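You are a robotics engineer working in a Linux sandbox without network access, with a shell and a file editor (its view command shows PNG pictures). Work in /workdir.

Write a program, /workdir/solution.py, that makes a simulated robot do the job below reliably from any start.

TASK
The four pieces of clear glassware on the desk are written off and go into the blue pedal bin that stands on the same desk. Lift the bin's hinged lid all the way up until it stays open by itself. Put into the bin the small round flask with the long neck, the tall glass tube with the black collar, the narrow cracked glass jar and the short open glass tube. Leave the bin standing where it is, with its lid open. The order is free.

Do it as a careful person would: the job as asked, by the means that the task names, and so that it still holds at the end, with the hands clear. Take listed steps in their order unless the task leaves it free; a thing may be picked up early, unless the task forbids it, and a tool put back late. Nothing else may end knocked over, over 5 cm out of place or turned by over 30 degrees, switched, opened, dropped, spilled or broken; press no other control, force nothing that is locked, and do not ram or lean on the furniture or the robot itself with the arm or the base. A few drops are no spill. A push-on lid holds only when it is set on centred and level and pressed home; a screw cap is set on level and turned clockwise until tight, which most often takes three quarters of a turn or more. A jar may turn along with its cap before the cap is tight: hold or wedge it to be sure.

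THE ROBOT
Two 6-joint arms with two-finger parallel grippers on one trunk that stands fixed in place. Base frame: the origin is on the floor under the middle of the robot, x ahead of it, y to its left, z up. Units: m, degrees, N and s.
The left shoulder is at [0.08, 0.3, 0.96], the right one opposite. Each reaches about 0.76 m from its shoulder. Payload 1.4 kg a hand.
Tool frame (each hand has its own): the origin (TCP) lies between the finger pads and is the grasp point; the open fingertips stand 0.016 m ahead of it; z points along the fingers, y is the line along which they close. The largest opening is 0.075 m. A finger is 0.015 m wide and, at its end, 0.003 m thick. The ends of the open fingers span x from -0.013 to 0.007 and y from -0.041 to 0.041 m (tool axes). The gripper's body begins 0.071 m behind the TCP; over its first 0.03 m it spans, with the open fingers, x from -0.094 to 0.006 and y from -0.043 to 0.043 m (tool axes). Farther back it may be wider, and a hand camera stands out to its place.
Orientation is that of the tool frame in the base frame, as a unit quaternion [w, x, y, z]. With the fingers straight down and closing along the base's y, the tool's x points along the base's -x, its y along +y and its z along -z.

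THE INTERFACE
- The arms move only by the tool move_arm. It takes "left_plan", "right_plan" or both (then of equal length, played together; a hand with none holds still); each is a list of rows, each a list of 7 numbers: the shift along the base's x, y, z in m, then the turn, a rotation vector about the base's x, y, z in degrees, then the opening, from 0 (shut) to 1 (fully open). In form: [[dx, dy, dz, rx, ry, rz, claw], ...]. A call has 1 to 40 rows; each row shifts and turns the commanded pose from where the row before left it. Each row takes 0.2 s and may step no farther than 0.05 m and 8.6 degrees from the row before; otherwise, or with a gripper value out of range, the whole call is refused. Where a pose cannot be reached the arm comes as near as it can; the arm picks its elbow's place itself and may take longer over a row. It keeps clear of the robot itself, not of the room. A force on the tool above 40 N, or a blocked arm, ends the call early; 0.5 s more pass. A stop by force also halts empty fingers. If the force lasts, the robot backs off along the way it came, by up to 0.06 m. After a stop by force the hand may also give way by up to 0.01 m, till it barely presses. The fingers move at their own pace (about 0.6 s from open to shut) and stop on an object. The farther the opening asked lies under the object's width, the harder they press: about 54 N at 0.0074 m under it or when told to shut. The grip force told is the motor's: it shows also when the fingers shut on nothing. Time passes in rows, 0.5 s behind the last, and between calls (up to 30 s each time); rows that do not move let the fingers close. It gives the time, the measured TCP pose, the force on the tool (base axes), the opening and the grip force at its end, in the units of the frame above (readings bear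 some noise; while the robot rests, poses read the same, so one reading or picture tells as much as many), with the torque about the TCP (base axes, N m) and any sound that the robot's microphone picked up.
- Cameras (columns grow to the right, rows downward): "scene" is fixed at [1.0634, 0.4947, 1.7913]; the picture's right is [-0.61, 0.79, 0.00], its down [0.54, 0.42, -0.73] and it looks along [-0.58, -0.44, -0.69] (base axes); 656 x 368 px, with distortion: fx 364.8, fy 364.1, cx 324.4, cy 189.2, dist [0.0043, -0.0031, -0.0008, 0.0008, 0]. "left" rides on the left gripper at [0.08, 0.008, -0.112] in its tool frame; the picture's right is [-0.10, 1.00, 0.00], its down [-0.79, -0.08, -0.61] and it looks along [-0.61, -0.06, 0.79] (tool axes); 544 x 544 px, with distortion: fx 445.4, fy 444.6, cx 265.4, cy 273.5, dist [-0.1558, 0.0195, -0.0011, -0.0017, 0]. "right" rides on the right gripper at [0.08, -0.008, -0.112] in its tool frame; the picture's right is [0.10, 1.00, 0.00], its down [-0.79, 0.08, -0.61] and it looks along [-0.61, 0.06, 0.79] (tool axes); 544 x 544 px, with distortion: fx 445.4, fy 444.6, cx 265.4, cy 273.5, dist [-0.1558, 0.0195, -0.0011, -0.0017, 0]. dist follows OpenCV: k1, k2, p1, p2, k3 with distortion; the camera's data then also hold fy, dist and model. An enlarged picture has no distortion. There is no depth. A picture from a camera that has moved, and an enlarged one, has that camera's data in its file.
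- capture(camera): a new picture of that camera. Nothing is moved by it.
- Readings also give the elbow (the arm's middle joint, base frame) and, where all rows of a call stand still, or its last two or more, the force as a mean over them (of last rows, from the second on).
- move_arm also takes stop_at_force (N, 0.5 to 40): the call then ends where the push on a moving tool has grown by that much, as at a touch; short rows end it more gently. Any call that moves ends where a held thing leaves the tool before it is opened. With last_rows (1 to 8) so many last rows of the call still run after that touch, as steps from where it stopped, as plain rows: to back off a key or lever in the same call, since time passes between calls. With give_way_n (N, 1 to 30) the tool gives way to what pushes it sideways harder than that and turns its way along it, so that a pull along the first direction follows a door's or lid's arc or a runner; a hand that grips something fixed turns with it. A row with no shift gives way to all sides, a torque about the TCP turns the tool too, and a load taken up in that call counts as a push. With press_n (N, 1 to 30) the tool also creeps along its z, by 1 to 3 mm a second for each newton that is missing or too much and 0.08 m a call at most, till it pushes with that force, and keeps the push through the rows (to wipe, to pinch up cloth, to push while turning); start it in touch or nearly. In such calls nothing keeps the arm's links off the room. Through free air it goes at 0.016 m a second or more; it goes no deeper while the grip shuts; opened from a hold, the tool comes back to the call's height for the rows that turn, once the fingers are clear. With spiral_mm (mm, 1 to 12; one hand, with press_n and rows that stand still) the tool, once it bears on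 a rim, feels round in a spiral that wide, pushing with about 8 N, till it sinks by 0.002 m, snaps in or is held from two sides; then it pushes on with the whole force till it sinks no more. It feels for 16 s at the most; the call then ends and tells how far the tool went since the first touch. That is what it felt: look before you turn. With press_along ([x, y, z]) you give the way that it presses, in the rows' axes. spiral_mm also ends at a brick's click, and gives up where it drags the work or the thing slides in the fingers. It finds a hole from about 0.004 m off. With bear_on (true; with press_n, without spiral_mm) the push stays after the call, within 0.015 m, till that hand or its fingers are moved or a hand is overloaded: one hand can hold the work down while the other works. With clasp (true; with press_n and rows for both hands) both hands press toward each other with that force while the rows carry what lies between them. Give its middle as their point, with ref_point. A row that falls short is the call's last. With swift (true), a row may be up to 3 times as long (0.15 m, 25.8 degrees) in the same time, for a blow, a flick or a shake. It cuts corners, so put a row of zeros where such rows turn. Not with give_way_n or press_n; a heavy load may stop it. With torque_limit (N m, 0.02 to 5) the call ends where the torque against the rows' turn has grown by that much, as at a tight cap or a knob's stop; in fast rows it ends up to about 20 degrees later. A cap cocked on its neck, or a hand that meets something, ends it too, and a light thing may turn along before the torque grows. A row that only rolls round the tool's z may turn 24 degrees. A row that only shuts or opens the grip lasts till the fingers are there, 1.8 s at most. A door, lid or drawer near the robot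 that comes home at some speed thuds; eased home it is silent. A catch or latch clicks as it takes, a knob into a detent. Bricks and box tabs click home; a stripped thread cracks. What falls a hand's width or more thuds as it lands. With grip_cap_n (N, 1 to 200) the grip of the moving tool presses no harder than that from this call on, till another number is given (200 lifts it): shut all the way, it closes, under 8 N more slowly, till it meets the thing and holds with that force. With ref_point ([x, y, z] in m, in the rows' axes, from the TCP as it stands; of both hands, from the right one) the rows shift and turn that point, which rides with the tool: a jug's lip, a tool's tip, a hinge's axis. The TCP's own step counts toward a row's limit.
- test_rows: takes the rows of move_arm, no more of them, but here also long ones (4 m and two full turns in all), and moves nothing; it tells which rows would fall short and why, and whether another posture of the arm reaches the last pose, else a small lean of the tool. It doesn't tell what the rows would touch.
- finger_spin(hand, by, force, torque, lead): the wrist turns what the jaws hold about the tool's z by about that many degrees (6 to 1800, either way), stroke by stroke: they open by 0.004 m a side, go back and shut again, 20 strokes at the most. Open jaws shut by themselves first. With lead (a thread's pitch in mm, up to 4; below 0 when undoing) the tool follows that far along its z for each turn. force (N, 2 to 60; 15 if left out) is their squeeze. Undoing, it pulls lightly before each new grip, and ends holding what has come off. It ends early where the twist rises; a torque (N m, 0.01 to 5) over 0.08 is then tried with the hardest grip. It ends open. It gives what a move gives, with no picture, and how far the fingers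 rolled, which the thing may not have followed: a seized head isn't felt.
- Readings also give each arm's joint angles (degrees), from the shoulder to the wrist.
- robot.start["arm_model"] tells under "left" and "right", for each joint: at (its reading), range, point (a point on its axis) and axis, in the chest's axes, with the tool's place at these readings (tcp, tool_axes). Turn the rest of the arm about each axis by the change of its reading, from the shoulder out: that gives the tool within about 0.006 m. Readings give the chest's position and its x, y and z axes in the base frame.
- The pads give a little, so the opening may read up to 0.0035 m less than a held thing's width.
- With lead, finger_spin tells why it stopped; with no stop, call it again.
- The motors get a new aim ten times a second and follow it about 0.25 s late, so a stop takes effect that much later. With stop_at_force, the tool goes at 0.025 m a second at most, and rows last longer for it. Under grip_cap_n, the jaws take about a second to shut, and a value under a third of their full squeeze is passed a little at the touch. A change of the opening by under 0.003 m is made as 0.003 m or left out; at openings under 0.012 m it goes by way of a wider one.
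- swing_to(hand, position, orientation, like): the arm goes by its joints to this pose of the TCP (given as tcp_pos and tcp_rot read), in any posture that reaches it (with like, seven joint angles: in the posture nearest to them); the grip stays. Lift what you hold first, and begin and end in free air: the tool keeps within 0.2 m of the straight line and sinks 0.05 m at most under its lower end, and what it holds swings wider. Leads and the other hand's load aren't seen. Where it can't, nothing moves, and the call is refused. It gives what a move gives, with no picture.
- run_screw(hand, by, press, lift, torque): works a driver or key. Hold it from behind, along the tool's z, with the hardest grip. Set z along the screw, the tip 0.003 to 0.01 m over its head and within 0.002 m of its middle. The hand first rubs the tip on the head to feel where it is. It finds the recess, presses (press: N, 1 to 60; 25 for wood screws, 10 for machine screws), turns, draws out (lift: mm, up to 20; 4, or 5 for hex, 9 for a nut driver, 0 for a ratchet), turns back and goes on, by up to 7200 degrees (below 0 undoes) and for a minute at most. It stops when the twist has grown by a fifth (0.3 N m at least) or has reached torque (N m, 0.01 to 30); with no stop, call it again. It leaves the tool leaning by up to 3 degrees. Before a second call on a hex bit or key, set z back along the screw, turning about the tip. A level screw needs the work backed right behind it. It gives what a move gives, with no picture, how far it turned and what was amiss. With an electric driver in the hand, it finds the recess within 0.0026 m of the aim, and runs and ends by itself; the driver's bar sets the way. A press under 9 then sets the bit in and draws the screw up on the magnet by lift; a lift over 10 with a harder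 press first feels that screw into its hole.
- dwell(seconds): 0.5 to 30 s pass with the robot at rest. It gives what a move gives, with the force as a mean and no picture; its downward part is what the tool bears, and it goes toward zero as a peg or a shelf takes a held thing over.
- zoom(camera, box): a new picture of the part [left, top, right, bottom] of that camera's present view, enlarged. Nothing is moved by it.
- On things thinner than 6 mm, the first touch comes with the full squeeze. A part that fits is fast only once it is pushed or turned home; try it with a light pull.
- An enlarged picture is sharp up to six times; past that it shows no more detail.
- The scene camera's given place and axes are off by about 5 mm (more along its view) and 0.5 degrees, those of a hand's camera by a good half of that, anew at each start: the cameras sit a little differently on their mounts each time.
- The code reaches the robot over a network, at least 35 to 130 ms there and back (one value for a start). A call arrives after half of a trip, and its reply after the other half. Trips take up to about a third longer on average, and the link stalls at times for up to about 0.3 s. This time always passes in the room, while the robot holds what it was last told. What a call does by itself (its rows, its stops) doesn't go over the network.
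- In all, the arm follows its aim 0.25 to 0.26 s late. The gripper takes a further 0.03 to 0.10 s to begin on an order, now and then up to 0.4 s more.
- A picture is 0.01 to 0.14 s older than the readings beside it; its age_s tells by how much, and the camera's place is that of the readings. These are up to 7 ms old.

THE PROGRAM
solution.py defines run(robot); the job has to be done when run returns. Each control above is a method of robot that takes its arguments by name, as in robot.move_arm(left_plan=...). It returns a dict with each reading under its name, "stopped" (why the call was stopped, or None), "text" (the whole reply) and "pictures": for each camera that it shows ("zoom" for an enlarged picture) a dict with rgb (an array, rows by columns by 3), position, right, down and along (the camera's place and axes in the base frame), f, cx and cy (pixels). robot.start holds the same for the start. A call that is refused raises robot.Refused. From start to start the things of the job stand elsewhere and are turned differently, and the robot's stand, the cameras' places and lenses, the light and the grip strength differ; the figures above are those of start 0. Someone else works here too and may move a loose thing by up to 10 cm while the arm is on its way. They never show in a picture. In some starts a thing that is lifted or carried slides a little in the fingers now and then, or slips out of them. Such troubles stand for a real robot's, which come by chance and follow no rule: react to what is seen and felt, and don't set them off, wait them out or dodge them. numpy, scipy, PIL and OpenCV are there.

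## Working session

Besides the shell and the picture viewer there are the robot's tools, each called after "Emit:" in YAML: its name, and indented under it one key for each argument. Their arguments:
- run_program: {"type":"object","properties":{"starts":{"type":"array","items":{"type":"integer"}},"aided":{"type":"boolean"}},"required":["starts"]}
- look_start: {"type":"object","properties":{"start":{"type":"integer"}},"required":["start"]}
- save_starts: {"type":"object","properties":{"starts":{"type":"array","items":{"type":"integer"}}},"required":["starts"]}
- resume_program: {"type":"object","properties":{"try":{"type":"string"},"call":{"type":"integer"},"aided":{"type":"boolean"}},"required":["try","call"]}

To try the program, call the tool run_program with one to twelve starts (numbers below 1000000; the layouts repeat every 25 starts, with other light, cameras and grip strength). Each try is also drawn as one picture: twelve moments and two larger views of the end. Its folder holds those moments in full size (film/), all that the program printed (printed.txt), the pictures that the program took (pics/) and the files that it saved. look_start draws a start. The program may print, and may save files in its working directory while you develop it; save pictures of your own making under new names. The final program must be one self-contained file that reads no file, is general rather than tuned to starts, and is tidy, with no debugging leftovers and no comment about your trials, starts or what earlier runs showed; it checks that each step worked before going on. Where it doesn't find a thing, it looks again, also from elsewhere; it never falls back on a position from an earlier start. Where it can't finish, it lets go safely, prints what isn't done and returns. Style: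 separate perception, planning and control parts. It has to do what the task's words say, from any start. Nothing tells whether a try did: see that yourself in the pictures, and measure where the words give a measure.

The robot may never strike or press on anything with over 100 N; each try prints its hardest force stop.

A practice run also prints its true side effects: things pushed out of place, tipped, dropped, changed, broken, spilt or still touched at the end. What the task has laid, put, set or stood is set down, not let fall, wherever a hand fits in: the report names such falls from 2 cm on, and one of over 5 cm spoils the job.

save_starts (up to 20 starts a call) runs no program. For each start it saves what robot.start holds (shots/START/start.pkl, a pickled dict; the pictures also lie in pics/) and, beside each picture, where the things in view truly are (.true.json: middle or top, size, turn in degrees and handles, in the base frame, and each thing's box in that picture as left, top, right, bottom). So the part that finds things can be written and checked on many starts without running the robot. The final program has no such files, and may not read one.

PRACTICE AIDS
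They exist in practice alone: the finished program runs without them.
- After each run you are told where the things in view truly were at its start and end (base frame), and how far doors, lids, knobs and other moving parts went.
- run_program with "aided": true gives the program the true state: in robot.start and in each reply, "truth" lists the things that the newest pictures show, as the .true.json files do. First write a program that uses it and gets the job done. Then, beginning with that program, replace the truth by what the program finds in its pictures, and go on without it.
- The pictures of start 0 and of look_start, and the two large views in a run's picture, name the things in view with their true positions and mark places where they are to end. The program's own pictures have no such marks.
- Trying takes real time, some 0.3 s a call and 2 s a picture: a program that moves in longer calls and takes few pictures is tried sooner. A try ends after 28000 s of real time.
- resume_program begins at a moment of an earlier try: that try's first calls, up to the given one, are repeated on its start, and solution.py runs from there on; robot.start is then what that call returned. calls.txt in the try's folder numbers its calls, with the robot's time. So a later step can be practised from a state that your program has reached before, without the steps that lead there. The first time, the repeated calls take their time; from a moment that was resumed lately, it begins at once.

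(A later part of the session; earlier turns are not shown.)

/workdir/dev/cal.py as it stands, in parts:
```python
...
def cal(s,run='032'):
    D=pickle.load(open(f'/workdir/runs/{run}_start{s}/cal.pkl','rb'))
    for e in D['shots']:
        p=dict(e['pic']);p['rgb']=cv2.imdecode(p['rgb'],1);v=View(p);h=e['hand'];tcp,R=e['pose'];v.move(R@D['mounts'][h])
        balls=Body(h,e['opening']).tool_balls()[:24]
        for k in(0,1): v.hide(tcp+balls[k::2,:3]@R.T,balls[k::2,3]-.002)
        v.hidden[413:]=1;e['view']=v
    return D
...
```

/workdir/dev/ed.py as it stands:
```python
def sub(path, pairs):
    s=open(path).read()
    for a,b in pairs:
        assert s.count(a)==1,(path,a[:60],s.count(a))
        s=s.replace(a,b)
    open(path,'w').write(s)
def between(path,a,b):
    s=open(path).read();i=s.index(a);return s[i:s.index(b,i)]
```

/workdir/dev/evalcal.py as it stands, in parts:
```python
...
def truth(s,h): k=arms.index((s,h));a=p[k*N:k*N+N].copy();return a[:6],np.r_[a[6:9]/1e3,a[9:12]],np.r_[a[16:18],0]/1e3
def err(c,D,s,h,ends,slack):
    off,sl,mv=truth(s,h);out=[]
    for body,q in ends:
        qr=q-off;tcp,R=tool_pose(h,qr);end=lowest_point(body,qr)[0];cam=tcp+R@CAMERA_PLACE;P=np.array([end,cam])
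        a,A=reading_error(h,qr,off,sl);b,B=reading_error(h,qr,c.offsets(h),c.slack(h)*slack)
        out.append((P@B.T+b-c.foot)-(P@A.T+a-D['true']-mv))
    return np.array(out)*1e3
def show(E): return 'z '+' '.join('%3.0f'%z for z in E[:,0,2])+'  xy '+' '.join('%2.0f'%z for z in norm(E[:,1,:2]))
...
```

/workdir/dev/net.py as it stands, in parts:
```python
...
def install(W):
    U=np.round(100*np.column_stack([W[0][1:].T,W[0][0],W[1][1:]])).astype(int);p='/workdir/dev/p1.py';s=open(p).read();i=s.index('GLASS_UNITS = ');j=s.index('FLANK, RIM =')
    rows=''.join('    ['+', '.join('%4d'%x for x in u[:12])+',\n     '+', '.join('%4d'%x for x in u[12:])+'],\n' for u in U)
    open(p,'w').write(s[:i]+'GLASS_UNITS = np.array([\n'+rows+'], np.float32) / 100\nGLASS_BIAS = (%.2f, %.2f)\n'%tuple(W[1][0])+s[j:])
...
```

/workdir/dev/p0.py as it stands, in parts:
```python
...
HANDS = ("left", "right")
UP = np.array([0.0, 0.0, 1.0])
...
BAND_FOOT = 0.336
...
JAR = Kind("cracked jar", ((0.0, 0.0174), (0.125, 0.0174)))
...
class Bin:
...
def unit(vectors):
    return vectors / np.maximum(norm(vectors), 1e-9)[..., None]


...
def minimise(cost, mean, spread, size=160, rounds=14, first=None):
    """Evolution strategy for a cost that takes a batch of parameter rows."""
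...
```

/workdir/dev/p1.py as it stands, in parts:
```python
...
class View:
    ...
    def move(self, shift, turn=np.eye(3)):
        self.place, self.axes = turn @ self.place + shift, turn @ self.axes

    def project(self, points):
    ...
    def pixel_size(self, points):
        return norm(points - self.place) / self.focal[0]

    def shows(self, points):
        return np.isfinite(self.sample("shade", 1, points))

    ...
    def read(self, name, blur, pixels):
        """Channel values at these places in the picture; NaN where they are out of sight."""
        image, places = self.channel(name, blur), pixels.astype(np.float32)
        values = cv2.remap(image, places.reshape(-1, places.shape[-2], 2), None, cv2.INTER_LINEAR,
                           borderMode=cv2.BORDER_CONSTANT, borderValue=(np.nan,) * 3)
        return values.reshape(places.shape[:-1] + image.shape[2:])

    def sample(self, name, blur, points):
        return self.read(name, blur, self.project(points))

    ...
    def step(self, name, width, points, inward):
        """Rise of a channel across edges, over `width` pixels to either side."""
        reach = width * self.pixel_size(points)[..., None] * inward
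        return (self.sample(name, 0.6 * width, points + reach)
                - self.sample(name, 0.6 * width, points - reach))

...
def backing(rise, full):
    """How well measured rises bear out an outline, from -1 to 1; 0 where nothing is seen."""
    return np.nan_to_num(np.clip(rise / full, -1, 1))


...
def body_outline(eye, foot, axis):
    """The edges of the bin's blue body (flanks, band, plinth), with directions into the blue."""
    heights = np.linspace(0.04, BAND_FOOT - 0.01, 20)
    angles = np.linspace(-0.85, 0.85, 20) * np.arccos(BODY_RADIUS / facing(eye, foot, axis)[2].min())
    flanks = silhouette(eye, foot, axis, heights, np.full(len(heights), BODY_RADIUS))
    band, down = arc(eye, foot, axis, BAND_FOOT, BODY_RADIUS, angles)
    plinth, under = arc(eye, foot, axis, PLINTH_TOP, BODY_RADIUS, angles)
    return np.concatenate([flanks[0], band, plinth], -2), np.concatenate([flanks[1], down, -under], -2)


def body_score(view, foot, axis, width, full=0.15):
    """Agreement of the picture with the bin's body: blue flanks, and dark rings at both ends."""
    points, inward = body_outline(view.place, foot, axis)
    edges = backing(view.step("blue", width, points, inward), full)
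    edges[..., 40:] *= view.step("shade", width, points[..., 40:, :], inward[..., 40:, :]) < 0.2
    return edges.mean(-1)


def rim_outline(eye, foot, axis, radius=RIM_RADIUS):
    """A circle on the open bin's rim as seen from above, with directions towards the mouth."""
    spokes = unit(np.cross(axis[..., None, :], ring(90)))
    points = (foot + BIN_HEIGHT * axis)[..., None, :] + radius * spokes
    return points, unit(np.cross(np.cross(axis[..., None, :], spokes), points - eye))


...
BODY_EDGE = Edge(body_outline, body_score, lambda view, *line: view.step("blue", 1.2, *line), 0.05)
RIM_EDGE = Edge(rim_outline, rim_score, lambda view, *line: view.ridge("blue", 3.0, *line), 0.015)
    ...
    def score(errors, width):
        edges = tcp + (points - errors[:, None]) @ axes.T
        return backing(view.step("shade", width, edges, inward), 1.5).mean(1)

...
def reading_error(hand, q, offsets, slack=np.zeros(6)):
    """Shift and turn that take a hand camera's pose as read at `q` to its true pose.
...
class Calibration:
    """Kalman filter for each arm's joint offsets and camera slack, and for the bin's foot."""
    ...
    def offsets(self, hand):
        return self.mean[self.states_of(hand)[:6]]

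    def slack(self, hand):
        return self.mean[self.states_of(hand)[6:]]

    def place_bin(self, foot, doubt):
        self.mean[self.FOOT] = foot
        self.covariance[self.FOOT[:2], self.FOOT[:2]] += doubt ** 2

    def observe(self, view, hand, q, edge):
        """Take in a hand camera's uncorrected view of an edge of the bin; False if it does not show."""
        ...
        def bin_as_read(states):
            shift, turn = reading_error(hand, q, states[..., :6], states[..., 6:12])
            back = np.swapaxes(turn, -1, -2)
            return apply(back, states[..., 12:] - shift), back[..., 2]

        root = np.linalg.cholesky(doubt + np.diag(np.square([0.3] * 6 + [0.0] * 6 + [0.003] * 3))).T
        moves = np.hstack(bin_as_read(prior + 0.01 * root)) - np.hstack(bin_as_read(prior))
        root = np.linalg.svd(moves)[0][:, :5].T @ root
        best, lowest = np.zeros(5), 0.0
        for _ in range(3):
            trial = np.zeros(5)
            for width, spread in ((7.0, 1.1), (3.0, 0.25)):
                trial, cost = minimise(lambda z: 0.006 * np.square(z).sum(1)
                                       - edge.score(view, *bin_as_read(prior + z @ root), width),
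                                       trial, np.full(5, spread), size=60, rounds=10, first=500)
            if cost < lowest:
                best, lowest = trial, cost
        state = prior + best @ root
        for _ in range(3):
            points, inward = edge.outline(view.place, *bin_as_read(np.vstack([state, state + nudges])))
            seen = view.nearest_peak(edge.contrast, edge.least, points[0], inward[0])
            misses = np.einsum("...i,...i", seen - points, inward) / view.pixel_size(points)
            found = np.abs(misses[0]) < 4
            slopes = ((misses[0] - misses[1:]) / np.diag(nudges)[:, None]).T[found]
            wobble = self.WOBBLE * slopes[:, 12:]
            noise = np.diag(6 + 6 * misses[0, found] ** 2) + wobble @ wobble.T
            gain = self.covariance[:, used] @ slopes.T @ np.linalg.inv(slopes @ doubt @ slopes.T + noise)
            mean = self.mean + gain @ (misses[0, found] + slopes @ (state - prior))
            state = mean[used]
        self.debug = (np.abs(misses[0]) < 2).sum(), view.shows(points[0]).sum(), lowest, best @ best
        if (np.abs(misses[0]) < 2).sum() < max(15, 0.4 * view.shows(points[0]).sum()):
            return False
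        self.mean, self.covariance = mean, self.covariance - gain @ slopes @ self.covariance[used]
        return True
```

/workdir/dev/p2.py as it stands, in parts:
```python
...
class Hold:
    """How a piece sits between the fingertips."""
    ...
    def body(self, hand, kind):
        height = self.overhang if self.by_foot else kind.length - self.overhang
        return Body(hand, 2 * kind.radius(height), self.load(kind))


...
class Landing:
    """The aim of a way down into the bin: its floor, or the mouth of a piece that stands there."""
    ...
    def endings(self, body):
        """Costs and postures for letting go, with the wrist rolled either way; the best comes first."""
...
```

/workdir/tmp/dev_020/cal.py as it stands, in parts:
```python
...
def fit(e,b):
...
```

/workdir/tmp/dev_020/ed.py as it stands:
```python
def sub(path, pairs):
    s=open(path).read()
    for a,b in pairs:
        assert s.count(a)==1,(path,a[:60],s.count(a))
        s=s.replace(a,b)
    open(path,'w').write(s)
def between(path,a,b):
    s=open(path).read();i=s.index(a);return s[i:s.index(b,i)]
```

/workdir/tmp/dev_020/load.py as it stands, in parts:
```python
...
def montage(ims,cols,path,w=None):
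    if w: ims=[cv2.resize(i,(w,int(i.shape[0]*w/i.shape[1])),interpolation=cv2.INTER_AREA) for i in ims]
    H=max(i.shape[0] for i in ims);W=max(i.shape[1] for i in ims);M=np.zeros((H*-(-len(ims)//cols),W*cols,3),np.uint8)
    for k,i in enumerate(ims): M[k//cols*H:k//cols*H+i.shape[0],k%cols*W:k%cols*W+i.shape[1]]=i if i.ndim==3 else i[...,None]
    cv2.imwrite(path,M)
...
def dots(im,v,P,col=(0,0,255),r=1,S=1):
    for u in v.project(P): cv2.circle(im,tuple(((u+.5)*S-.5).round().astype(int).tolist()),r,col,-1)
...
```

View /tmp/m.png

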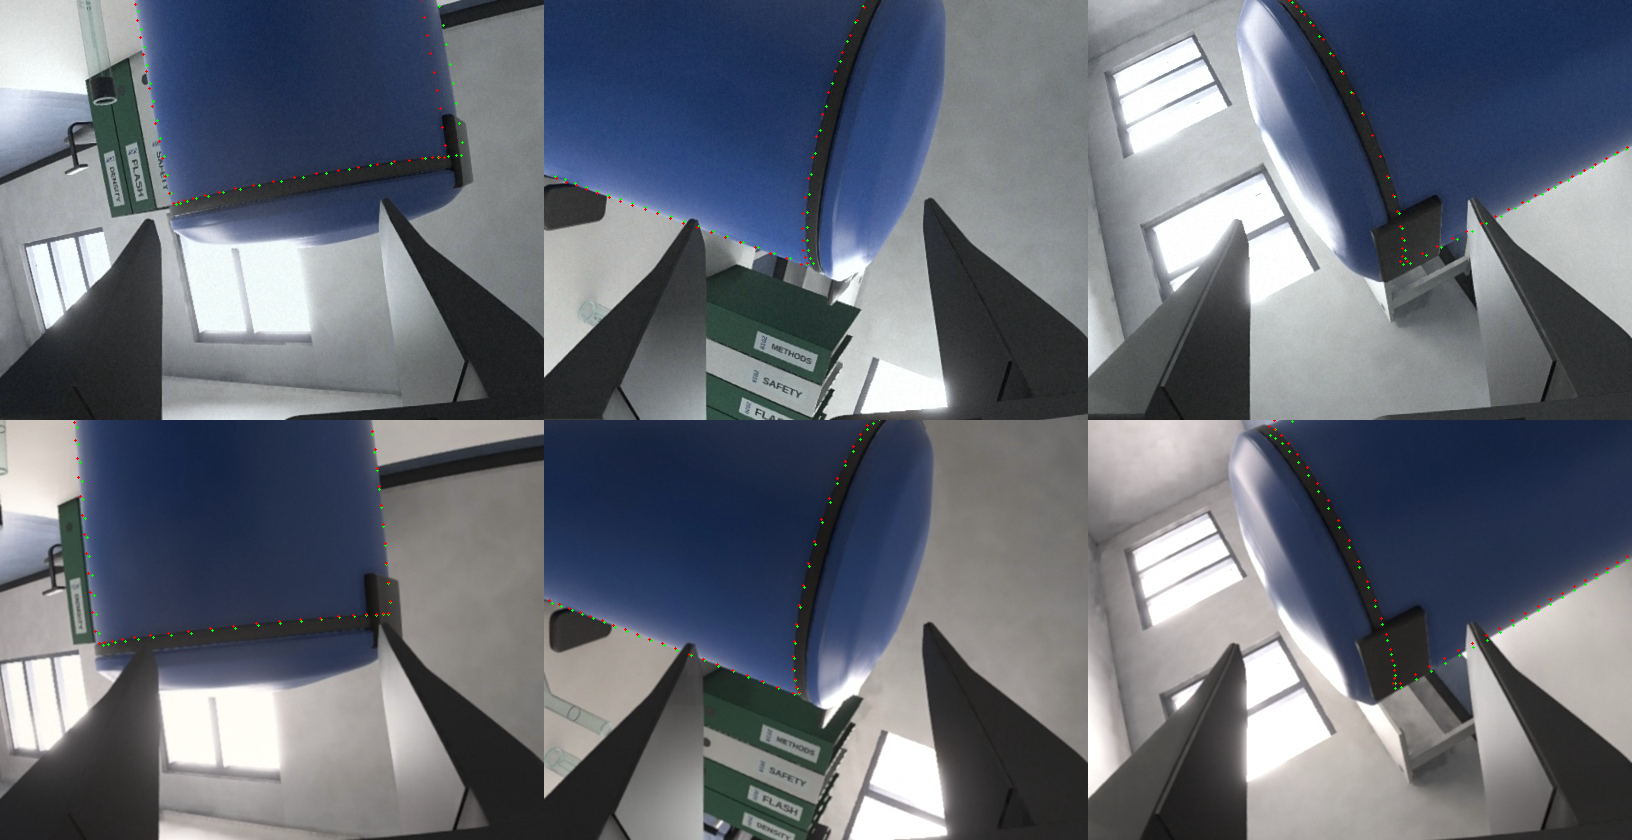

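```bash
cd /workdir && cat > dev/e.py <<'EOF'
from ed import *
P='dev/p1.py'
sub(P,[(between(P,'        best, lowest = np.zeros(5), 0.0','        state = prior + best @ root'),'''        fits = []
        for widths in ((16.0, 7.0, 3.0), (11.0, 5.0, 3.0), (7.0, 3.0)):
            best, spread = np.zeros(5), 1.1
            for width in widths:
                best, cost = minimise(lambda z: 0.005 * np.square(z).sum(1)
                                      - edge.score(view, *bin_as_read(prior + z @ root), width),
                                      best, np.full(5, spread), size=60, rounds=10, first=500)
                spread = width / 28
            fits.append((cost, best))
        lowest, best = min(fits, key=lambda fit: fit[0])
'''),("max(15, 0.4 * view.shows(points[0]).sum())","18")])
EOF
PYTHONPATH=dev python3 dev/e.py; cat > dev/t.py <<'EOF'
__name__='x';exec(open('/workdir/dev/evalcal.py').read())
for s in map(int,sys.argv[1:]):
    D=cal(s);c=Calibration();c.place_bin(D['scene'],.012);L=Landing(Bin(D['true'],0,94));o=''
    for e in D['shots']:
        if e['tag']=='body': r=c.observe(e['view'],e['hand'],e['q'],BODY_EDGE);o+=' %d/%d'%c.debug[:2]
    print(s,o,((c.foot-D['true'])*1e3).round())
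    if s==28: c.place_bin(c.foot,.004)
    for h in HANDS:
        if (s,h) not in arms: continue
        ends=[(b,q) for b in [Hold(48).body(h,JAR)] for _,q in L.endings(b)]
        print(s,h[0],'after body     ',show(err(c,D,s,h,ends,1)),'| no slack',show(err(c,D,s,h,ends,0)))
        M=[e for e in D['shots'] if e['hand']==h and e['tag'] in('mouth','peek')]
        for k in (2,4,7,0,1):
            e=M[k];r=c.observe(e['view'],h,e['q'],RIM_EDGE)
            print('  ',e['tag'][0],'%4d'%e['q'][5],str(r)[0],'%2d/%2d'%c.debug[:2],show(err(c,D,s,h,ends,1)),'| no slack',show(err(c,D,s,h,ends,0)))
        print('  ',c.offsets(h)-truth(s,h)[0],c.slack(h)[:3]*1e3,((c.foot-D['true'])*1e3).round())
EOF
export OPENBLAS_NUM_THREADS=1; (python3 dev/t.py 0 28 > /tmp/a.txt 2>&1 &  python3 dev/t.py 10 29 >/tmp/b.txt 2>&1; wait); cat /tmp/a.txt /tmp/b.txt
```

```text
0  34/38 35/38 21/38 30/37 35/38 30/39 [5. 4. 0.]
0 l after body      z   0   0  xy  3  4 | no slack z  -1  -1  xy  4  3
   m   -5 T 29/77 z  -0  -1  xy  2  5 | no slack z  -1  -1  xy  3  5
   m  101 T 50/52 z  -1  -1  xy  2  5 | no slack z  -2  -2  xy  3  4
   p  112 T 30/36 z  -1  -1  xy  2  5 | no slack z  -2  -2  xy  3  5
   m   54 T 25/50 z  -1  -1  xy  2  4 | no slack z  -2  -2  xy  3  4
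   m  -97 T 23/54 z  -1  -1  xy  1  4 | no slack z  -2  -1  xy  3  5
   [ 0.567 -0.168  0.035 -0.337  0.212 -0.289] [ 0.564 -0.078 -1.345] [4. 5. 1.]
28  30/42 34/36 12/38 32/37 36/37 31/38 [ 2. 12.  1.]
28 l after body      z   1   1  xy  3  5 | no slack z   1   1  xy  3  5
   m  -13 T 35/90 z   0  -1  xy  4  4 | no slack z   1  -0  xy  3  4
   m   97 T 48/52 z  -0  -1  xy  4  2 | no slack z   0  -1  xy  3  2
   p  112 T 33/34 z  -0  -1  xy  4  2 | no slack z   1  -0  xy  3  3
   m   52 T 22/53 z  -0  -1  xy  3  2 | no slack z   1  -0  xy  3  2
   m -101 T 25/58 z  -0  -1  xy  2  1 | no slack z   0  -0  xy  2  2
   [ 1.111  0.191  0.027 -0.234 -0.233 -0.098] [0.873 0.685 0.105] [ 2. 18.  1.]
28 r after body      z   2   1  xy  5  5 | no slack z   1   0  xy  5  6
   m    0 T 45/86 z   2   1  xy  2  1 | no slack z   1   0  xy  4  2
   m  106 T 49/51 z   1   2  xy  2  0 | no slack z   1   0  xy  4  2
   p -112 T 27/36 z   0   0  xy  3  1 | no slack z   0  -0  xy  5  3
   m   73 T 24/54 z   1   1  xy  3  1 | no slack z   1  -0  xy  5  3
   m  -73 T 44/50 z   1   1  xy  3  1 | no slack z   1   0  xy  5  3
   [ 0.979  0.236 -0.779  0.825 -0.01   0.141] [ 1.379  1.654 -1.816] [ 1. 16.  0.]
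10  29/40 27/35 15/33 37/41 33/34 31/36 [  9. -10.   1.]
10 l after body      z   2   0  xy 13 15 | no slack z  -1  -3  xy 10 12
   m  -10 T 19/90 z   5   3  xy  7 10 | no slack z   1  -1  xy  5  7
   m   98 T 31/52 z   0  -0  xy  3  3 | no slack z  -2  -3  xy  1  1
   p  105 T 21/31 z  -0  -0  xy  3  3 | no slack z  -2  -3  xy  0  1
   m   55 T 19/50 z   0   0  xy  3  3 | no slack z  -2  -3  xy  1  0
   m  -99 T 25/56 z  -1  -1  xy  2  2 | no slack z  -3  -4  xy  1  1
   [-0.076  0.284  0.217 -0.558 -0.451 -0.346] [-0.217  1.039 -3.343] [ 1.  0. -1.]
29  36/41 35/35 28/37 38/39 36/38 32/39 [-1. -2.  0.]
29 l after body      z   1   0  xy  4  3 | no slack z  -1  -1  xy  5  3
   m  -14 T 20/82 z  -0  -1  xy  1  1 | no slack z  -1  -2  xy  3  3
   m  104 T 37/43 z   0   0  xy  0  1 | no slack z  -1  -1  xy  2  3
   p  113 T 33/35 z   0   0  xy  0  1 | no slack z  -1  -1  xy  2  3
   m   51 T 24/52 z  -0   0  xy  1  1 | no slack z  -2  -2  xy  3  3
   m -100 T 23/60 z   0   0  xy  1  2 | no slack z  -1  -1  xy  3  3
   [-0.189  0.355 -0.596  0.409  0.021  0.003] [ 0.164  0.191 -2.14 ] [-1. -2. -0.]
29 r after body      z   1   1  xy  3  2 | no slack z  -0  -1  xy  3  2
   m    3 T 61/90 z   1   1  xy  0  2 | no slack z  -0  -0  xy  2  1
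   m  110 T 49/51 z   0   0  xy  0  2 | no slack z  -1  -1  xy  2  1
   p  115 T 32/33 z   1   1  xy  0  1 | no slack z   0   0  xy  2  1
   m   78 F 17/53 z   1   1  xy  0  1 | no slack z   0   0  xy  2  1
   m  -70 T 46/52 z   1   1  xy  1  1 | no slack z  -1  -1  xy  2  2
   [-0.054  0.16  -0.423  0.436  0.048  0.124] [ 0.03   0.854 -1.987] [-1. -2. -0.]
```

```bash
cd /workdir && cat > dev/t.py <<'EOF'
__name__='x';exec(open('/workdir/dev/evalcal.py').read())
s,h=10,'left';D=cal(s);c=Calibration();c.place_bin(D['scene'],.012);off,sl,mv=truth(s,h)
e=[e for e in D['shots'] if e['tag']=='body' and e['hand']==h][0];c.observe(e['view'],h,e['q'],BODY_EDGE)
for o,k,f in ((off,sl,D['true']),(c.offsets(h),c.slack(h),c.foot)):
    v=copy.copy(e['view']);v.move(*reading_error(h,e['q'],o,k));print([round(float(body_score(v,f,UP,w)),2) for w in (16,7,3,1.2)])
    P,I=body_outline(v.place,f,UP);print(v.step('blue',3,P,I)[:60].round(2)[np.r_[10:20,30:60]])
v=copy.copy(e['view']);v.move(*reading_error(h,e['q'],off,sl));P,I=body_outline(v.place,D['true'],UP)
for k in (14,34):
    line=P[k]+np.arange(-10,30,2)[:,None]*v.pixel_size(P[k])*I[k];print(v.project(P[k]),v.sample('blue',1,line).round(2),v.sample('shade',1,line).round(1))
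EOF
OPENBLAS_NUM_THREADS=1 python3 dev/t.py
```

```text
[0.29, 0.36, 0.31, 0.16]
[  nan   nan  0.05  0.08  0.09  0.08  0.08  0.08  0.   -0.    0.14  0.14  0.15  0.15  0.16  0.16  0.12  0.12  0.11  0.11 -0.   -0.    0.03  0.11  0.1   0.1   0.1   0.09
  0.09  0.08  0.08  0.08  0.08  0.09  0.1   0.11  0.12  0.13  0.13  0.12]
[0.32, 0.38, 0.34, 0.21]
[ nan  nan 0.02 0.01 0.01 0.01 0.01 0.01 0.1  0.11 0.15 0.14 0.16 0.19 0.19 0.2  0.15 0.16 0.14 0.14 0.07 0.1  0.1  0.1  0.1  0.1  0.1  0.09 0.09 0.09 0.09 0.09 0.09
 0.09 0.11 0.12 0.13 0.13 0.14 0.1 ]
[446.411  44.457] [-0.01 -0.01 -0.01 -0.01 -0.    0.02  0.07  0.11  0.12  0.13  0.13  0.14  0.14  0.14  0.14  0.15  0.15  0.15  0.16  0.16] [-4.9 -4.9 -4.9 -4.9 -4.9 -4.9 -4.8 -4.7 -4.7 -4.7 -4.7 -4.6 -4.6 -4.6 -4.6 -4.6 -4.6 -4.6 -4.6 -4.6]
[153.486 101.119] [-0.02 -0.02 -0.01  0.02  0.11  0.19  0.22  0.23  0.23  0.23  0.23  0.23  0.22  0.22  0.22  0.22  0.21  0.21  0.21  0.21] [-5.1 -5.1 -5.1 -5.1 -5.2 -5.1 -5.  -5.  -5.  -4.9 -4.9 -4.9 -4.8 -4.8 -4.8 -4.8 -4.8 -4.8 -4.7 -4.7]
```

```bash
cd /workdir && sed -i 's/0.005 \* np.square(z).sum(1)/0.002 * np.square(z).sum(1)/; s/def body_score(view, foot, axis, width, full=0.15)/def body_score(view, foot, axis, width, full=0.1)/' dev/p1.py && cat > dev/t.py <<'EOF'
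__name__='x';exec(open('/workdir/dev/evalcal.py').read())
for s in map(int,sys.argv[1:]):
  D=cal(s)
  for order in ((0,1,2),(0,3,4),(0,3,4,1,2)):
    c=Calibration();c.place_bin(D['scene'],.014);L=Landing(Bin(D['true'],0,94));o=''
    for h in HANDS:
        B=[e for e in D['shots'] if e['hand']==h and e['tag'][:4]=='body']
        B=[e for e in B if e['tag']=='body'][:3]+[e for e in B if e['tag']=='body2']
        for k in order:
            if k<len(B): e=B[k];r=c.observe(e['view'],e['hand'],e['q'],BODY_EDGE);o+=' %d/%d'%c.debug[:2]
    print(s,order,o,((c.foot-D['true'])*1e3).round())
    for h in HANDS:
        if (s,h) not in arms: continue
        ends=[(b,q) for b in [Hold(48).body(h,JAR)] for _,q in L.endings(b)]
        print('   ',h[0],show(err(c,D,s,h,ends,1)),'| no slack',show(err(c,D,s,h,ends,0)))
EOF
export OPENBLAS_NUM_THREADS=1; (python3 dev/t.py 0 28 > /tmp/a.txt 2>&1 &  python3 dev/t.py 10 29 >/tmp/b.txt 2>&1; wait); cat /tmp/a.txt /tmp/b.txt
```

```text
0 (0, 1, 2)  34/38 35/38 21/38 29/37 35/38 30/39 [5. 4. 0.]
    l z   0   0  xy  3  4 | no slack z  -1  -1  xy  4  3
0 (0, 3, 4)  34/38 36/40 31/44 30/37 [ 3.  2. -0.]
    l z   1   1  xy  2  3 | no slack z  -0  -1  xy  3  4
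0 (0, 3, 4, 1, 2)  34/38 36/40 31/44 35/38 20/38 30/37 35/38 29/39 [5. 4. 0.]
    l z   0   0  xy  3  3 | no slack z  -1  -1  xy  4  3
28 (0, 1, 2)  30/42 34/36 12/38 32/37 36/37 30/38 [ 2. 13.  1.]
    l z   2   1  xy  3  5 | no slack z   1   1  xy  3  5
    r z   1   2  xy  1  3 | no slack z   0   1  xy  2  5
28 (0, 3, 4)  31/42 13/38 23/38 32/37 28/37 33/41 [1. 7. 1.]
    l z  -0  -0  xy  3  5 | no slack z  -1  -2  xy  3  5
    r z   5   5  xy  2  4 | no slack z   4   4  xy  3  6
28 (0, 3, 4, 1, 2)  30/42 13/38 23/38 34/36 12/38 32/37 28/37 33/41 36/38 32/38 [ 2. 13.  1.]
    l z   2   2  xy  5  4 | no slack z   1   2  xy  6  4
    r z   2   2  xy  0  3 | no slack z   0   1  xy  2  4
10 (0, 1, 2)  29/40 26/35 13/33 37/41 33/34 31/36 [  9. -10.   1.]
    l z   2   0  xy 13 15 | no slack z  -1  -3  xy 10 12
10 (0, 3, 4)  29/40 13/36 25/40 36/41 [  9. -11.   0.]
    l z   6   7  xy 15 14 | no slack z   4   6  xy 14 12
10 (0, 3, 4, 1, 2)  29/40 8/35 25/40 25/35 20/34 36/41 33/34 31/36 [ 4. -4.  0.]
    l z   6   5  xy  8 10 | no slack z   4   3  xy  5  6
29 (0, 1, 2)  36/41 35/35 27/37 38/39 36/38 32/39 [-1. -2.  0.]
    l z   1   0  xy  4  3 | no slack z  -1  -1  xy  5  3
    r z   1   1  xy  3  1 | no slack z  -0  -1  xy  3  2
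29 (0, 3, 4)  33/41 13/38 28/39 38/39 36/38 36/43 [ 10. -15.   0.]
    l z   4   5  xy 24 21 | no slack z   3   4  xy 23 19
    r z  -0   0  xy  4  4 | no slack z  -1  -1  xy  4  4
29 (0, 3, 4, 1, 2)  33/41 14/38 28/39 27/38 24/40 38/39 36/38 36/43 35/38 33/39 [ 3. -8. -1.]
    l z   4   4  xy  8  9 | no slack z   2   1  xy  8  5
    r z   1   1  xy  1  2 | no slack z  -1  -0  xy  2  2
```

```bash
cd /workdir && cat > dev/e.py <<'EOF'
from ed import *
P='dev/p1.py'
sub(P,[(between(P,'        fits = []\n','        state = prior + best @ root'),'''
        def search(start, scatter, width):
            def cost(steps):
                z = start + steps @ scatter
                return 0.002 * np.square(z).sum(1) - edge.score(view, *bin_as_read(prior + z @ root), width)

            steps, lowest = minimise(cost, np.zeros(5), np.ones(5), size=60, rounds=10, first=500)
            return start + steps @ scatter, lowest

        fits = []
        for widths in ((16.0, 7.0), (7.0,)):
            best, scatter = np.zeros(5), 1.1 * np.eye(5)
            for width in widths:
                best, _ = search(best, scatter, width)
                scatter = width / 28 * np.eye(5)
            points, inward = edge.outline(view.place, *bin_as_read(prior + np.vstack([best, best + 0.01 * np.eye(5)]) @ root))
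            fits.append(search(best, scatter, 3.0)[::-1])
        lowest, best = min(fits, key=lambda fit: fit[0])
''')])
EOF
cat > dev/t.py <<'EOF'
__name__='x';exec(open('/workdir/dev/evalcal.py').read())
for s in (10,29):
    D=cal(s);h='left';e=[e for e in D['shots'] if e['tag']=='body' and e['hand']==h][0];v=e['view'];off,sl,_=truth(s,h)
    a,A=reading_error(h,e['q'],off,sl);f0=A.T@(D['true']-a);ax0=A[2];to=unit((f0-v.place)*[1,1,0]);side=np.cross(UP,to)
    for d in (-.03,-.02,-.015,-.01,-.005,0,.005,.01,.02):
        def cost(p,w): return -body_score(v,f0+d*to+p[:,:1]*side+p[:,1:2]*UP,unit(ax0+p[:,2:3]*side+p[:,3:4]*to),w)
        p,_=minimise(lambda p:cost(p,7)+20*p[:,3]**2,np.zeros(4),[.006,.006,.01,.01],first=800);p,c=minimise(lambda p:cost(p,3)+20*p[:,3]**2,p,[.002,.002,.004,.004])
        print(s,d,'%.3f'%c,p)
EOF
OPENBLAS_NUM_THREADS=1 python3 dev/t.py
```

```text
10 -0.03 -0.316 [ 0.005 -0.001 -0.002  0.009]
10 -0.02 -0.329 [ 0.    -0.002  0.004  0.014]
10 -0.015 -0.372 [-0.001 -0.005 -0.006  0.04 ]
10 -0.01 -0.403 [-0.003 -0.003  0.003  0.027]
10 -0.005 -0.416 [-0.004 -0.002  0.004  0.013]
10 0 -0.417 [-0.002 -0.001  0.002  0.003]
10 0.005 -0.413 [-0.    -0.    -0.002 -0.004]
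10 0.01 -0.408 [-0.009 -0.002  0.008  0.02 ]
10 0.02 -0.422 [-0.009 -0.001  0.006  0.002]Traceback (most recent call last):
  File "/workdir/dev/t.py", line 4, in <module>
    a,A=reading_error(h,e['q'],off,sl);f0=A.T@(D['true']-a);ax0=A[2];to=unit((f0-v.place)*[1,1,0]);side=np.cross(UP,to)
        ~~~~~~~~~~~~~^^^^^^^^^^^^^^^^^
  File "<string>", line 646, in reading_error
ValueError: operands could not be broadcast together with shapes (6,) (0,) 
```

```bash
cd /workdir && cat > dev/e.py <<'EOF'
from ed import *
P='dev/p1.py'
sub(P,[("np.linspace(0.04, BAND_FOOT - 0.01, 20)","np.linspace(0.04, BAND_FOOT - 0.03, 32)"),
("np.linspace(-0.85, 0.85, 20) * np.arccos","np.linspace(-0.75, 0.75, 20) * np.arccos"),
('''    edges[..., 40:] *= view.step("shade", width, points[..., 40:, :], inward[..., 40:, :]) < 0.2''',
 '''    edges[..., -40:] *= view.step("shade", width, points[..., -40:, :], inward[..., -40:, :]) < 0.2''')])
EOF
PYTHONPATH=dev python3 dev/e.py; cat > dev/t.py <<'EOF'
__name__='x';exec(open('/workdir/dev/evalcal.py').read())
for s in map(int,sys.argv[1:]):
  D=cal(s)
  for order,hands in (((0,1,2),HANDS),((0,1,2),HANDS[::-1]),((0,1,2),HANDS[::-1])):
    c=Calibration();c.place_bin(D['scene'],.014);L=Landing(Bin(D['true'],0,94));o=''
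    for h in hands:
        B=[e for e in D['shots'] if e['hand']==h and e['tag'][:4]=='body']
        B=[e for e in B if e['tag']=='body'][:3]+[e for e in B if e['tag']=='body2']
        for k in order:
            if k<len(B): e=B[k];r=c.observe(e['view'],e['hand'],e['q'],BODY_EDGE);o+=' %d/%d'%c.debug[:2]
    print(s,hands[0][0],o,((c.foot-D['true'])*1e3).round(),end='')
    for h in HANDS:
        if (s,h) not in arms: continue
        ends=[(b,q) for b in [Hold(48).body(h,JAR)] for _,q in L.endings(b)]
        print('  ',h[0],show(err(c,D,s,h,ends,1)),end='')
    print()
EOF
export OPENBLAS_NUM_THREADS=1; (python3 dev/t.py 0 28 > /tmp/a.txt 2>&1 &  python3 dev/t.py 10 29 >/tmp/b.txt 2>&1; wait); cat /tmp/a.txt /tmp/b.txt
```

```text
0 l  43/46 47/49 20/47 18/55 9/45 38/49 [ -2. -16.   0.]   l z   0   0  xy  6  1
0 r  18/55 12/44 39/49 43/46 47/49 22/47 [ -1. -16.   1.]   l z   0   0  xy  6  1
0 r  16/55 43/45 42/51 43/46 47/49 20/48 [4. 2. 0.]   l z   0   0  xy  4  3
28 l  42/53 45/47 14/45 19/55 11/44 39/49 [-10.  -2.   2.]   l z   2   2  xy  6  7   r z -16 -20  xy 23 18
28 r  20/55 14/45 38/50 41/52 46/47 14/46 [-9. -2.  2.]   l z   2   2  xy  6  6   r z -16 -19  xy 22 18
28 r  29/46 44/47 43/50 42/53 45/47 14/45 [ 0. 11.  1.]   l z   1   2  xy  5  3   r z   1   1  xy  6  2
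10 l  41/48 45/46 30/40 45/50 40/43 41/47 [-1.  2.  1.]   l z   2   1  xy  2  1
10 r  45/50 40/43 41/47 42/48 45/46 30/40 [-1.  2.  1.]   l z   2   1  xy  2  1
10 r  44/50 40/44 41/47 42/48 45/46 30/40 [-1.  3.  1.]   l z   2   1  xy  2  1
29 l  47/50 47/47 38/46 49/49 42/46 43/51 [-1. -2.  0.]   l z   1   0  xy  4  3   r z   1   1  xy  3  1
29 r  36/49 42/46 44/51 47/50 47/47 38/46 [-2. -2.  0.]   l z   1   0  xy  4  3   r z   1   1  xy  3  1
29 r  36/49 42/46 44/51 47/50 47/47 38/46 [-1. -2.  0.]   l z   1   0  xy  4  3   r z   1   1  xy  1  3
```

```bash
cd /workdir && cat > dev/t.py <<'EOF'
__name__='x';exec(open('/workdir/dev/evalcal.py').read())
ims=[]
for s,h in ((0,'right'),(28,'right'),(29,'right')):
    D=cal(s);e=[e for e in D['shots'] if e['tag']=='body' and e['hand']==h][0];im=img(e['view'])
    for col in ((0,0,255),(0,255,0),(0,255,255)):
        c=Calibration();c.place_bin(D['scene'],.014);r=c.observe(e['view'],h,e['q'],BODY_EDGE)
        v=copy.copy(e['view']);v.move(*reading_error(h,e['q'],c.offsets(h),c.slack(h)));dots(im,v,body_outline(v.place,c.foot,UP)[0],col)
        print(s,r,np.round(c.debug,2))
    ims.append(im[:420])
montage(ims,3,'/tmp/m.png')
EOF
OPENBLAS_NUM_THREADS=1 python3 dev/t.py
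```

```text
0 True [18.   55.   -0.42  3.12]
0 True [20.   55.   -0.41  3.32]
0 True [37.   45.   -0.42  0.78]
28 True [28.   47.   -0.43  0.85]
28 True [19.   55.   -0.41  6.51]
28 True [18.   55.   -0.41  6.49]
29 True [36.   49.   -0.47  2.01]
29 True [36.   49.   -0.47  1.97]
29 True [36.   49.   -0.47  2.16]
```

View /tmp/m.png

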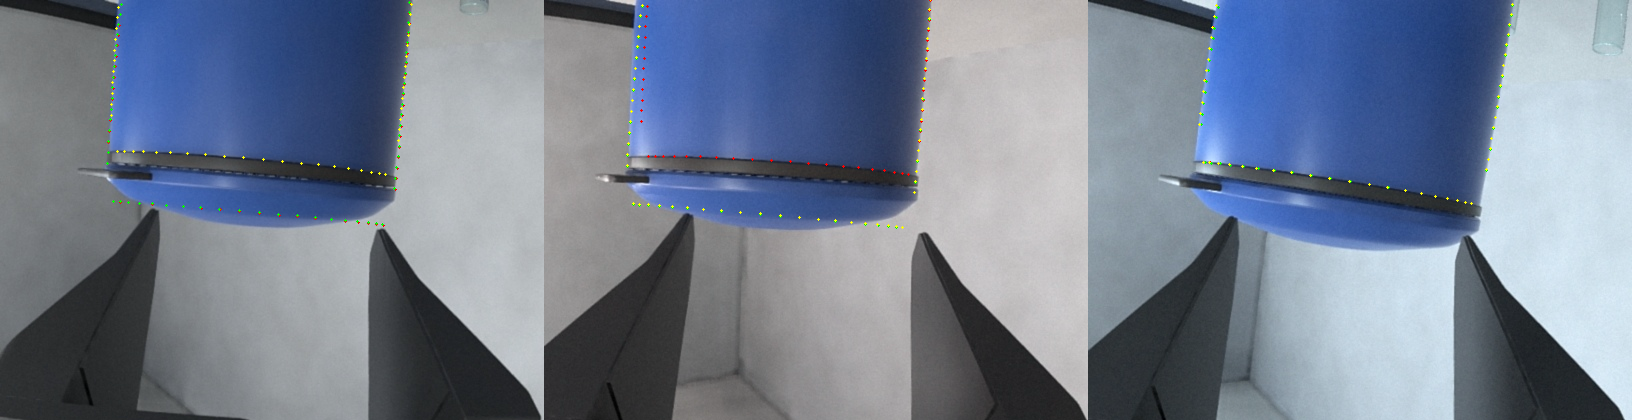

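```bash
cd /workdir && cat > dev/e.py <<'EOF'
from ed import *
P='dev/p1.py'
sub(P,[("np.linspace(0.04, BAND_FOOT - 0.03, 32)","np.linspace(0.04, BAND_FOOT - 0.03, 24)"),
("np.linspace(-0.75, 0.75, 20) * np.arccos","np.linspace(-0.75, 0.75, 24) * np.arccos"),
(between(P,'    edges = backing(view.step("blue", width, points, inward), full)','def rim_outline'),
'''    rise, darkening = (view.step(name, width, points, inward).reshape(*points.shape[:-2], 4, -1)
                       for name in ("blue", "shade"))
    edges = backing(rise, full)
    edges[..., 2:, :] *= darkening[..., 2:, :] < 0.2
    return (edges.sum(-1) / np.maximum(np.isfinite(rise).sum(-1), 7)).mean(-1)


''')])
EOF
PYTHONPATH=dev python3 dev/e.py; cat > dev/t.py <<'EOF'
__name__='x';exec(open('/workdir/dev/evalcal.py').read())
for s in map(int,sys.argv[1:]):
  D=cal(s)
  for order,hands in (((0,1,2),HANDS),((0,1,2),HANDS[::-1]),((0,1,2),HANDS[::-1]),((0,3,4),HANDS[::-1])):
    c=Calibration();c.place_bin(D['scene'],.014);L=Landing(Bin(D['true'],0,94));o=''
    for h in hands:
        B=[e for e in D['shots'] if e['hand']==h and e['tag'][:4]=='body']
        B=[e for e in B if e['tag']=='body'][:3]+[e for e in B if e['tag']=='body2']
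        for k in order:
            if k<len(B): e=B[k];r=c.observe(e['view'],e['hand'],e['q'],BODY_EDGE);o+=' %d/%d'%c.debug[:2]
    print(s,hands[0][0],o,((c.foot-D['true'])*1e3).round(),end='')
    for h in HANDS:
        if (s,h) not in arms: continue
        ends=[(b,q) for b in [Hold(48).body(h,JAR)] for _,q in L.endings(b)]
        print('  ',h[0],show(err(c,D,s,h,ends,1)),end='')
    print()
EOF
export OPENBLAS_NUM_THREADS=1; (python3 dev/t.py 0 28 > /tmp/a.txt 2>&1 &  python3 dev/t.py 10 29 >/tmp/b.txt 2>&1; wait); cat /tmp/a.txt /tmp/b.txt
```

```text
0 l  42/44 44/46 23/44 36/42 42/43 41/46 [5. 4. 0.]   l z   0   0  xy  3  4
0 r  36/42 42/43 40/46 42/44 44/46 23/44 [5. 4. 0.]   l z   0   0  xy  3  4
0 r  36/42 42/43 40/46 42/44 44/46 23/44 [5. 4. 0.]   l z   0   0  xy  3  4
0 r  36/42 42/44 44/47 41/51 [ 4.  1. -0.]   l z   1   1  xy  2  3
28 l  38/48 42/44 16/44 38/43 41/43 41/46 [ 1. 13.  1.]   l z   1   2  xy  5  3   r z   1   2  xy  0  3
28 r  31/44 42/44 42/47 37/48 43/44 16/44 [ 0. 11.  1.]   l z   2   1  xy  3  5   r z   1   1  xy  6  2
28 r  30/44 42/44 42/47 37/48 43/44 16/44 [ 0. 11.  1.]   l z   1   2  xy  5  3   r z   1   1  xy  2  5
28 r  30/44 40/45 41/48 37/48 20/44 29/46 [ 1. 10.  1.]   l z  -0  -0  xy  2  3   r z   5   5  xy  3  0
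10 l  39/45 41/42 29/38 43/47 39/41 39/44 [-1.  2.  1.]   l z   2   1  xy  2  1
10 r  43/47 39/41 39/44 37/45 41/42 29/38 [-1.  3.  1.]   l z   2   1  xy  1  1
10 r  43/47 39/41 39/44 37/45 41/42 29/38 [-1.  3.  1.]   l z   2   1  xy  1  1
10 r  43/47 38/45 36/41 35/45 [-2.  1.  0.]   l z   4   2  xy  5  5
29 l  44/47 43/44 36/44 46/46 40/44 42/47 [-1. -2.  0.]   l z   1   0  xy  3  3   r z   1   1  xy  3  1
29 r  46/46 40/44 42/47 44/47 43/44 36/44 [-1. -2.  0.]   l z   1   0  xy  3  3   r z   1   1  xy  1  3
29 r  46/46 40/44 42/47 44/47 43/44 36/44 [-1. -2.  0.]   l z   0   1  xy  3  3   r z   1   1  xy  3  1
29 r  46/46 43/46 46/50 44/47 40/44 36/46 [-1. -2.  0.]   l z  -0   0  xy  7  6   r z   1   2  xy  6  8
```

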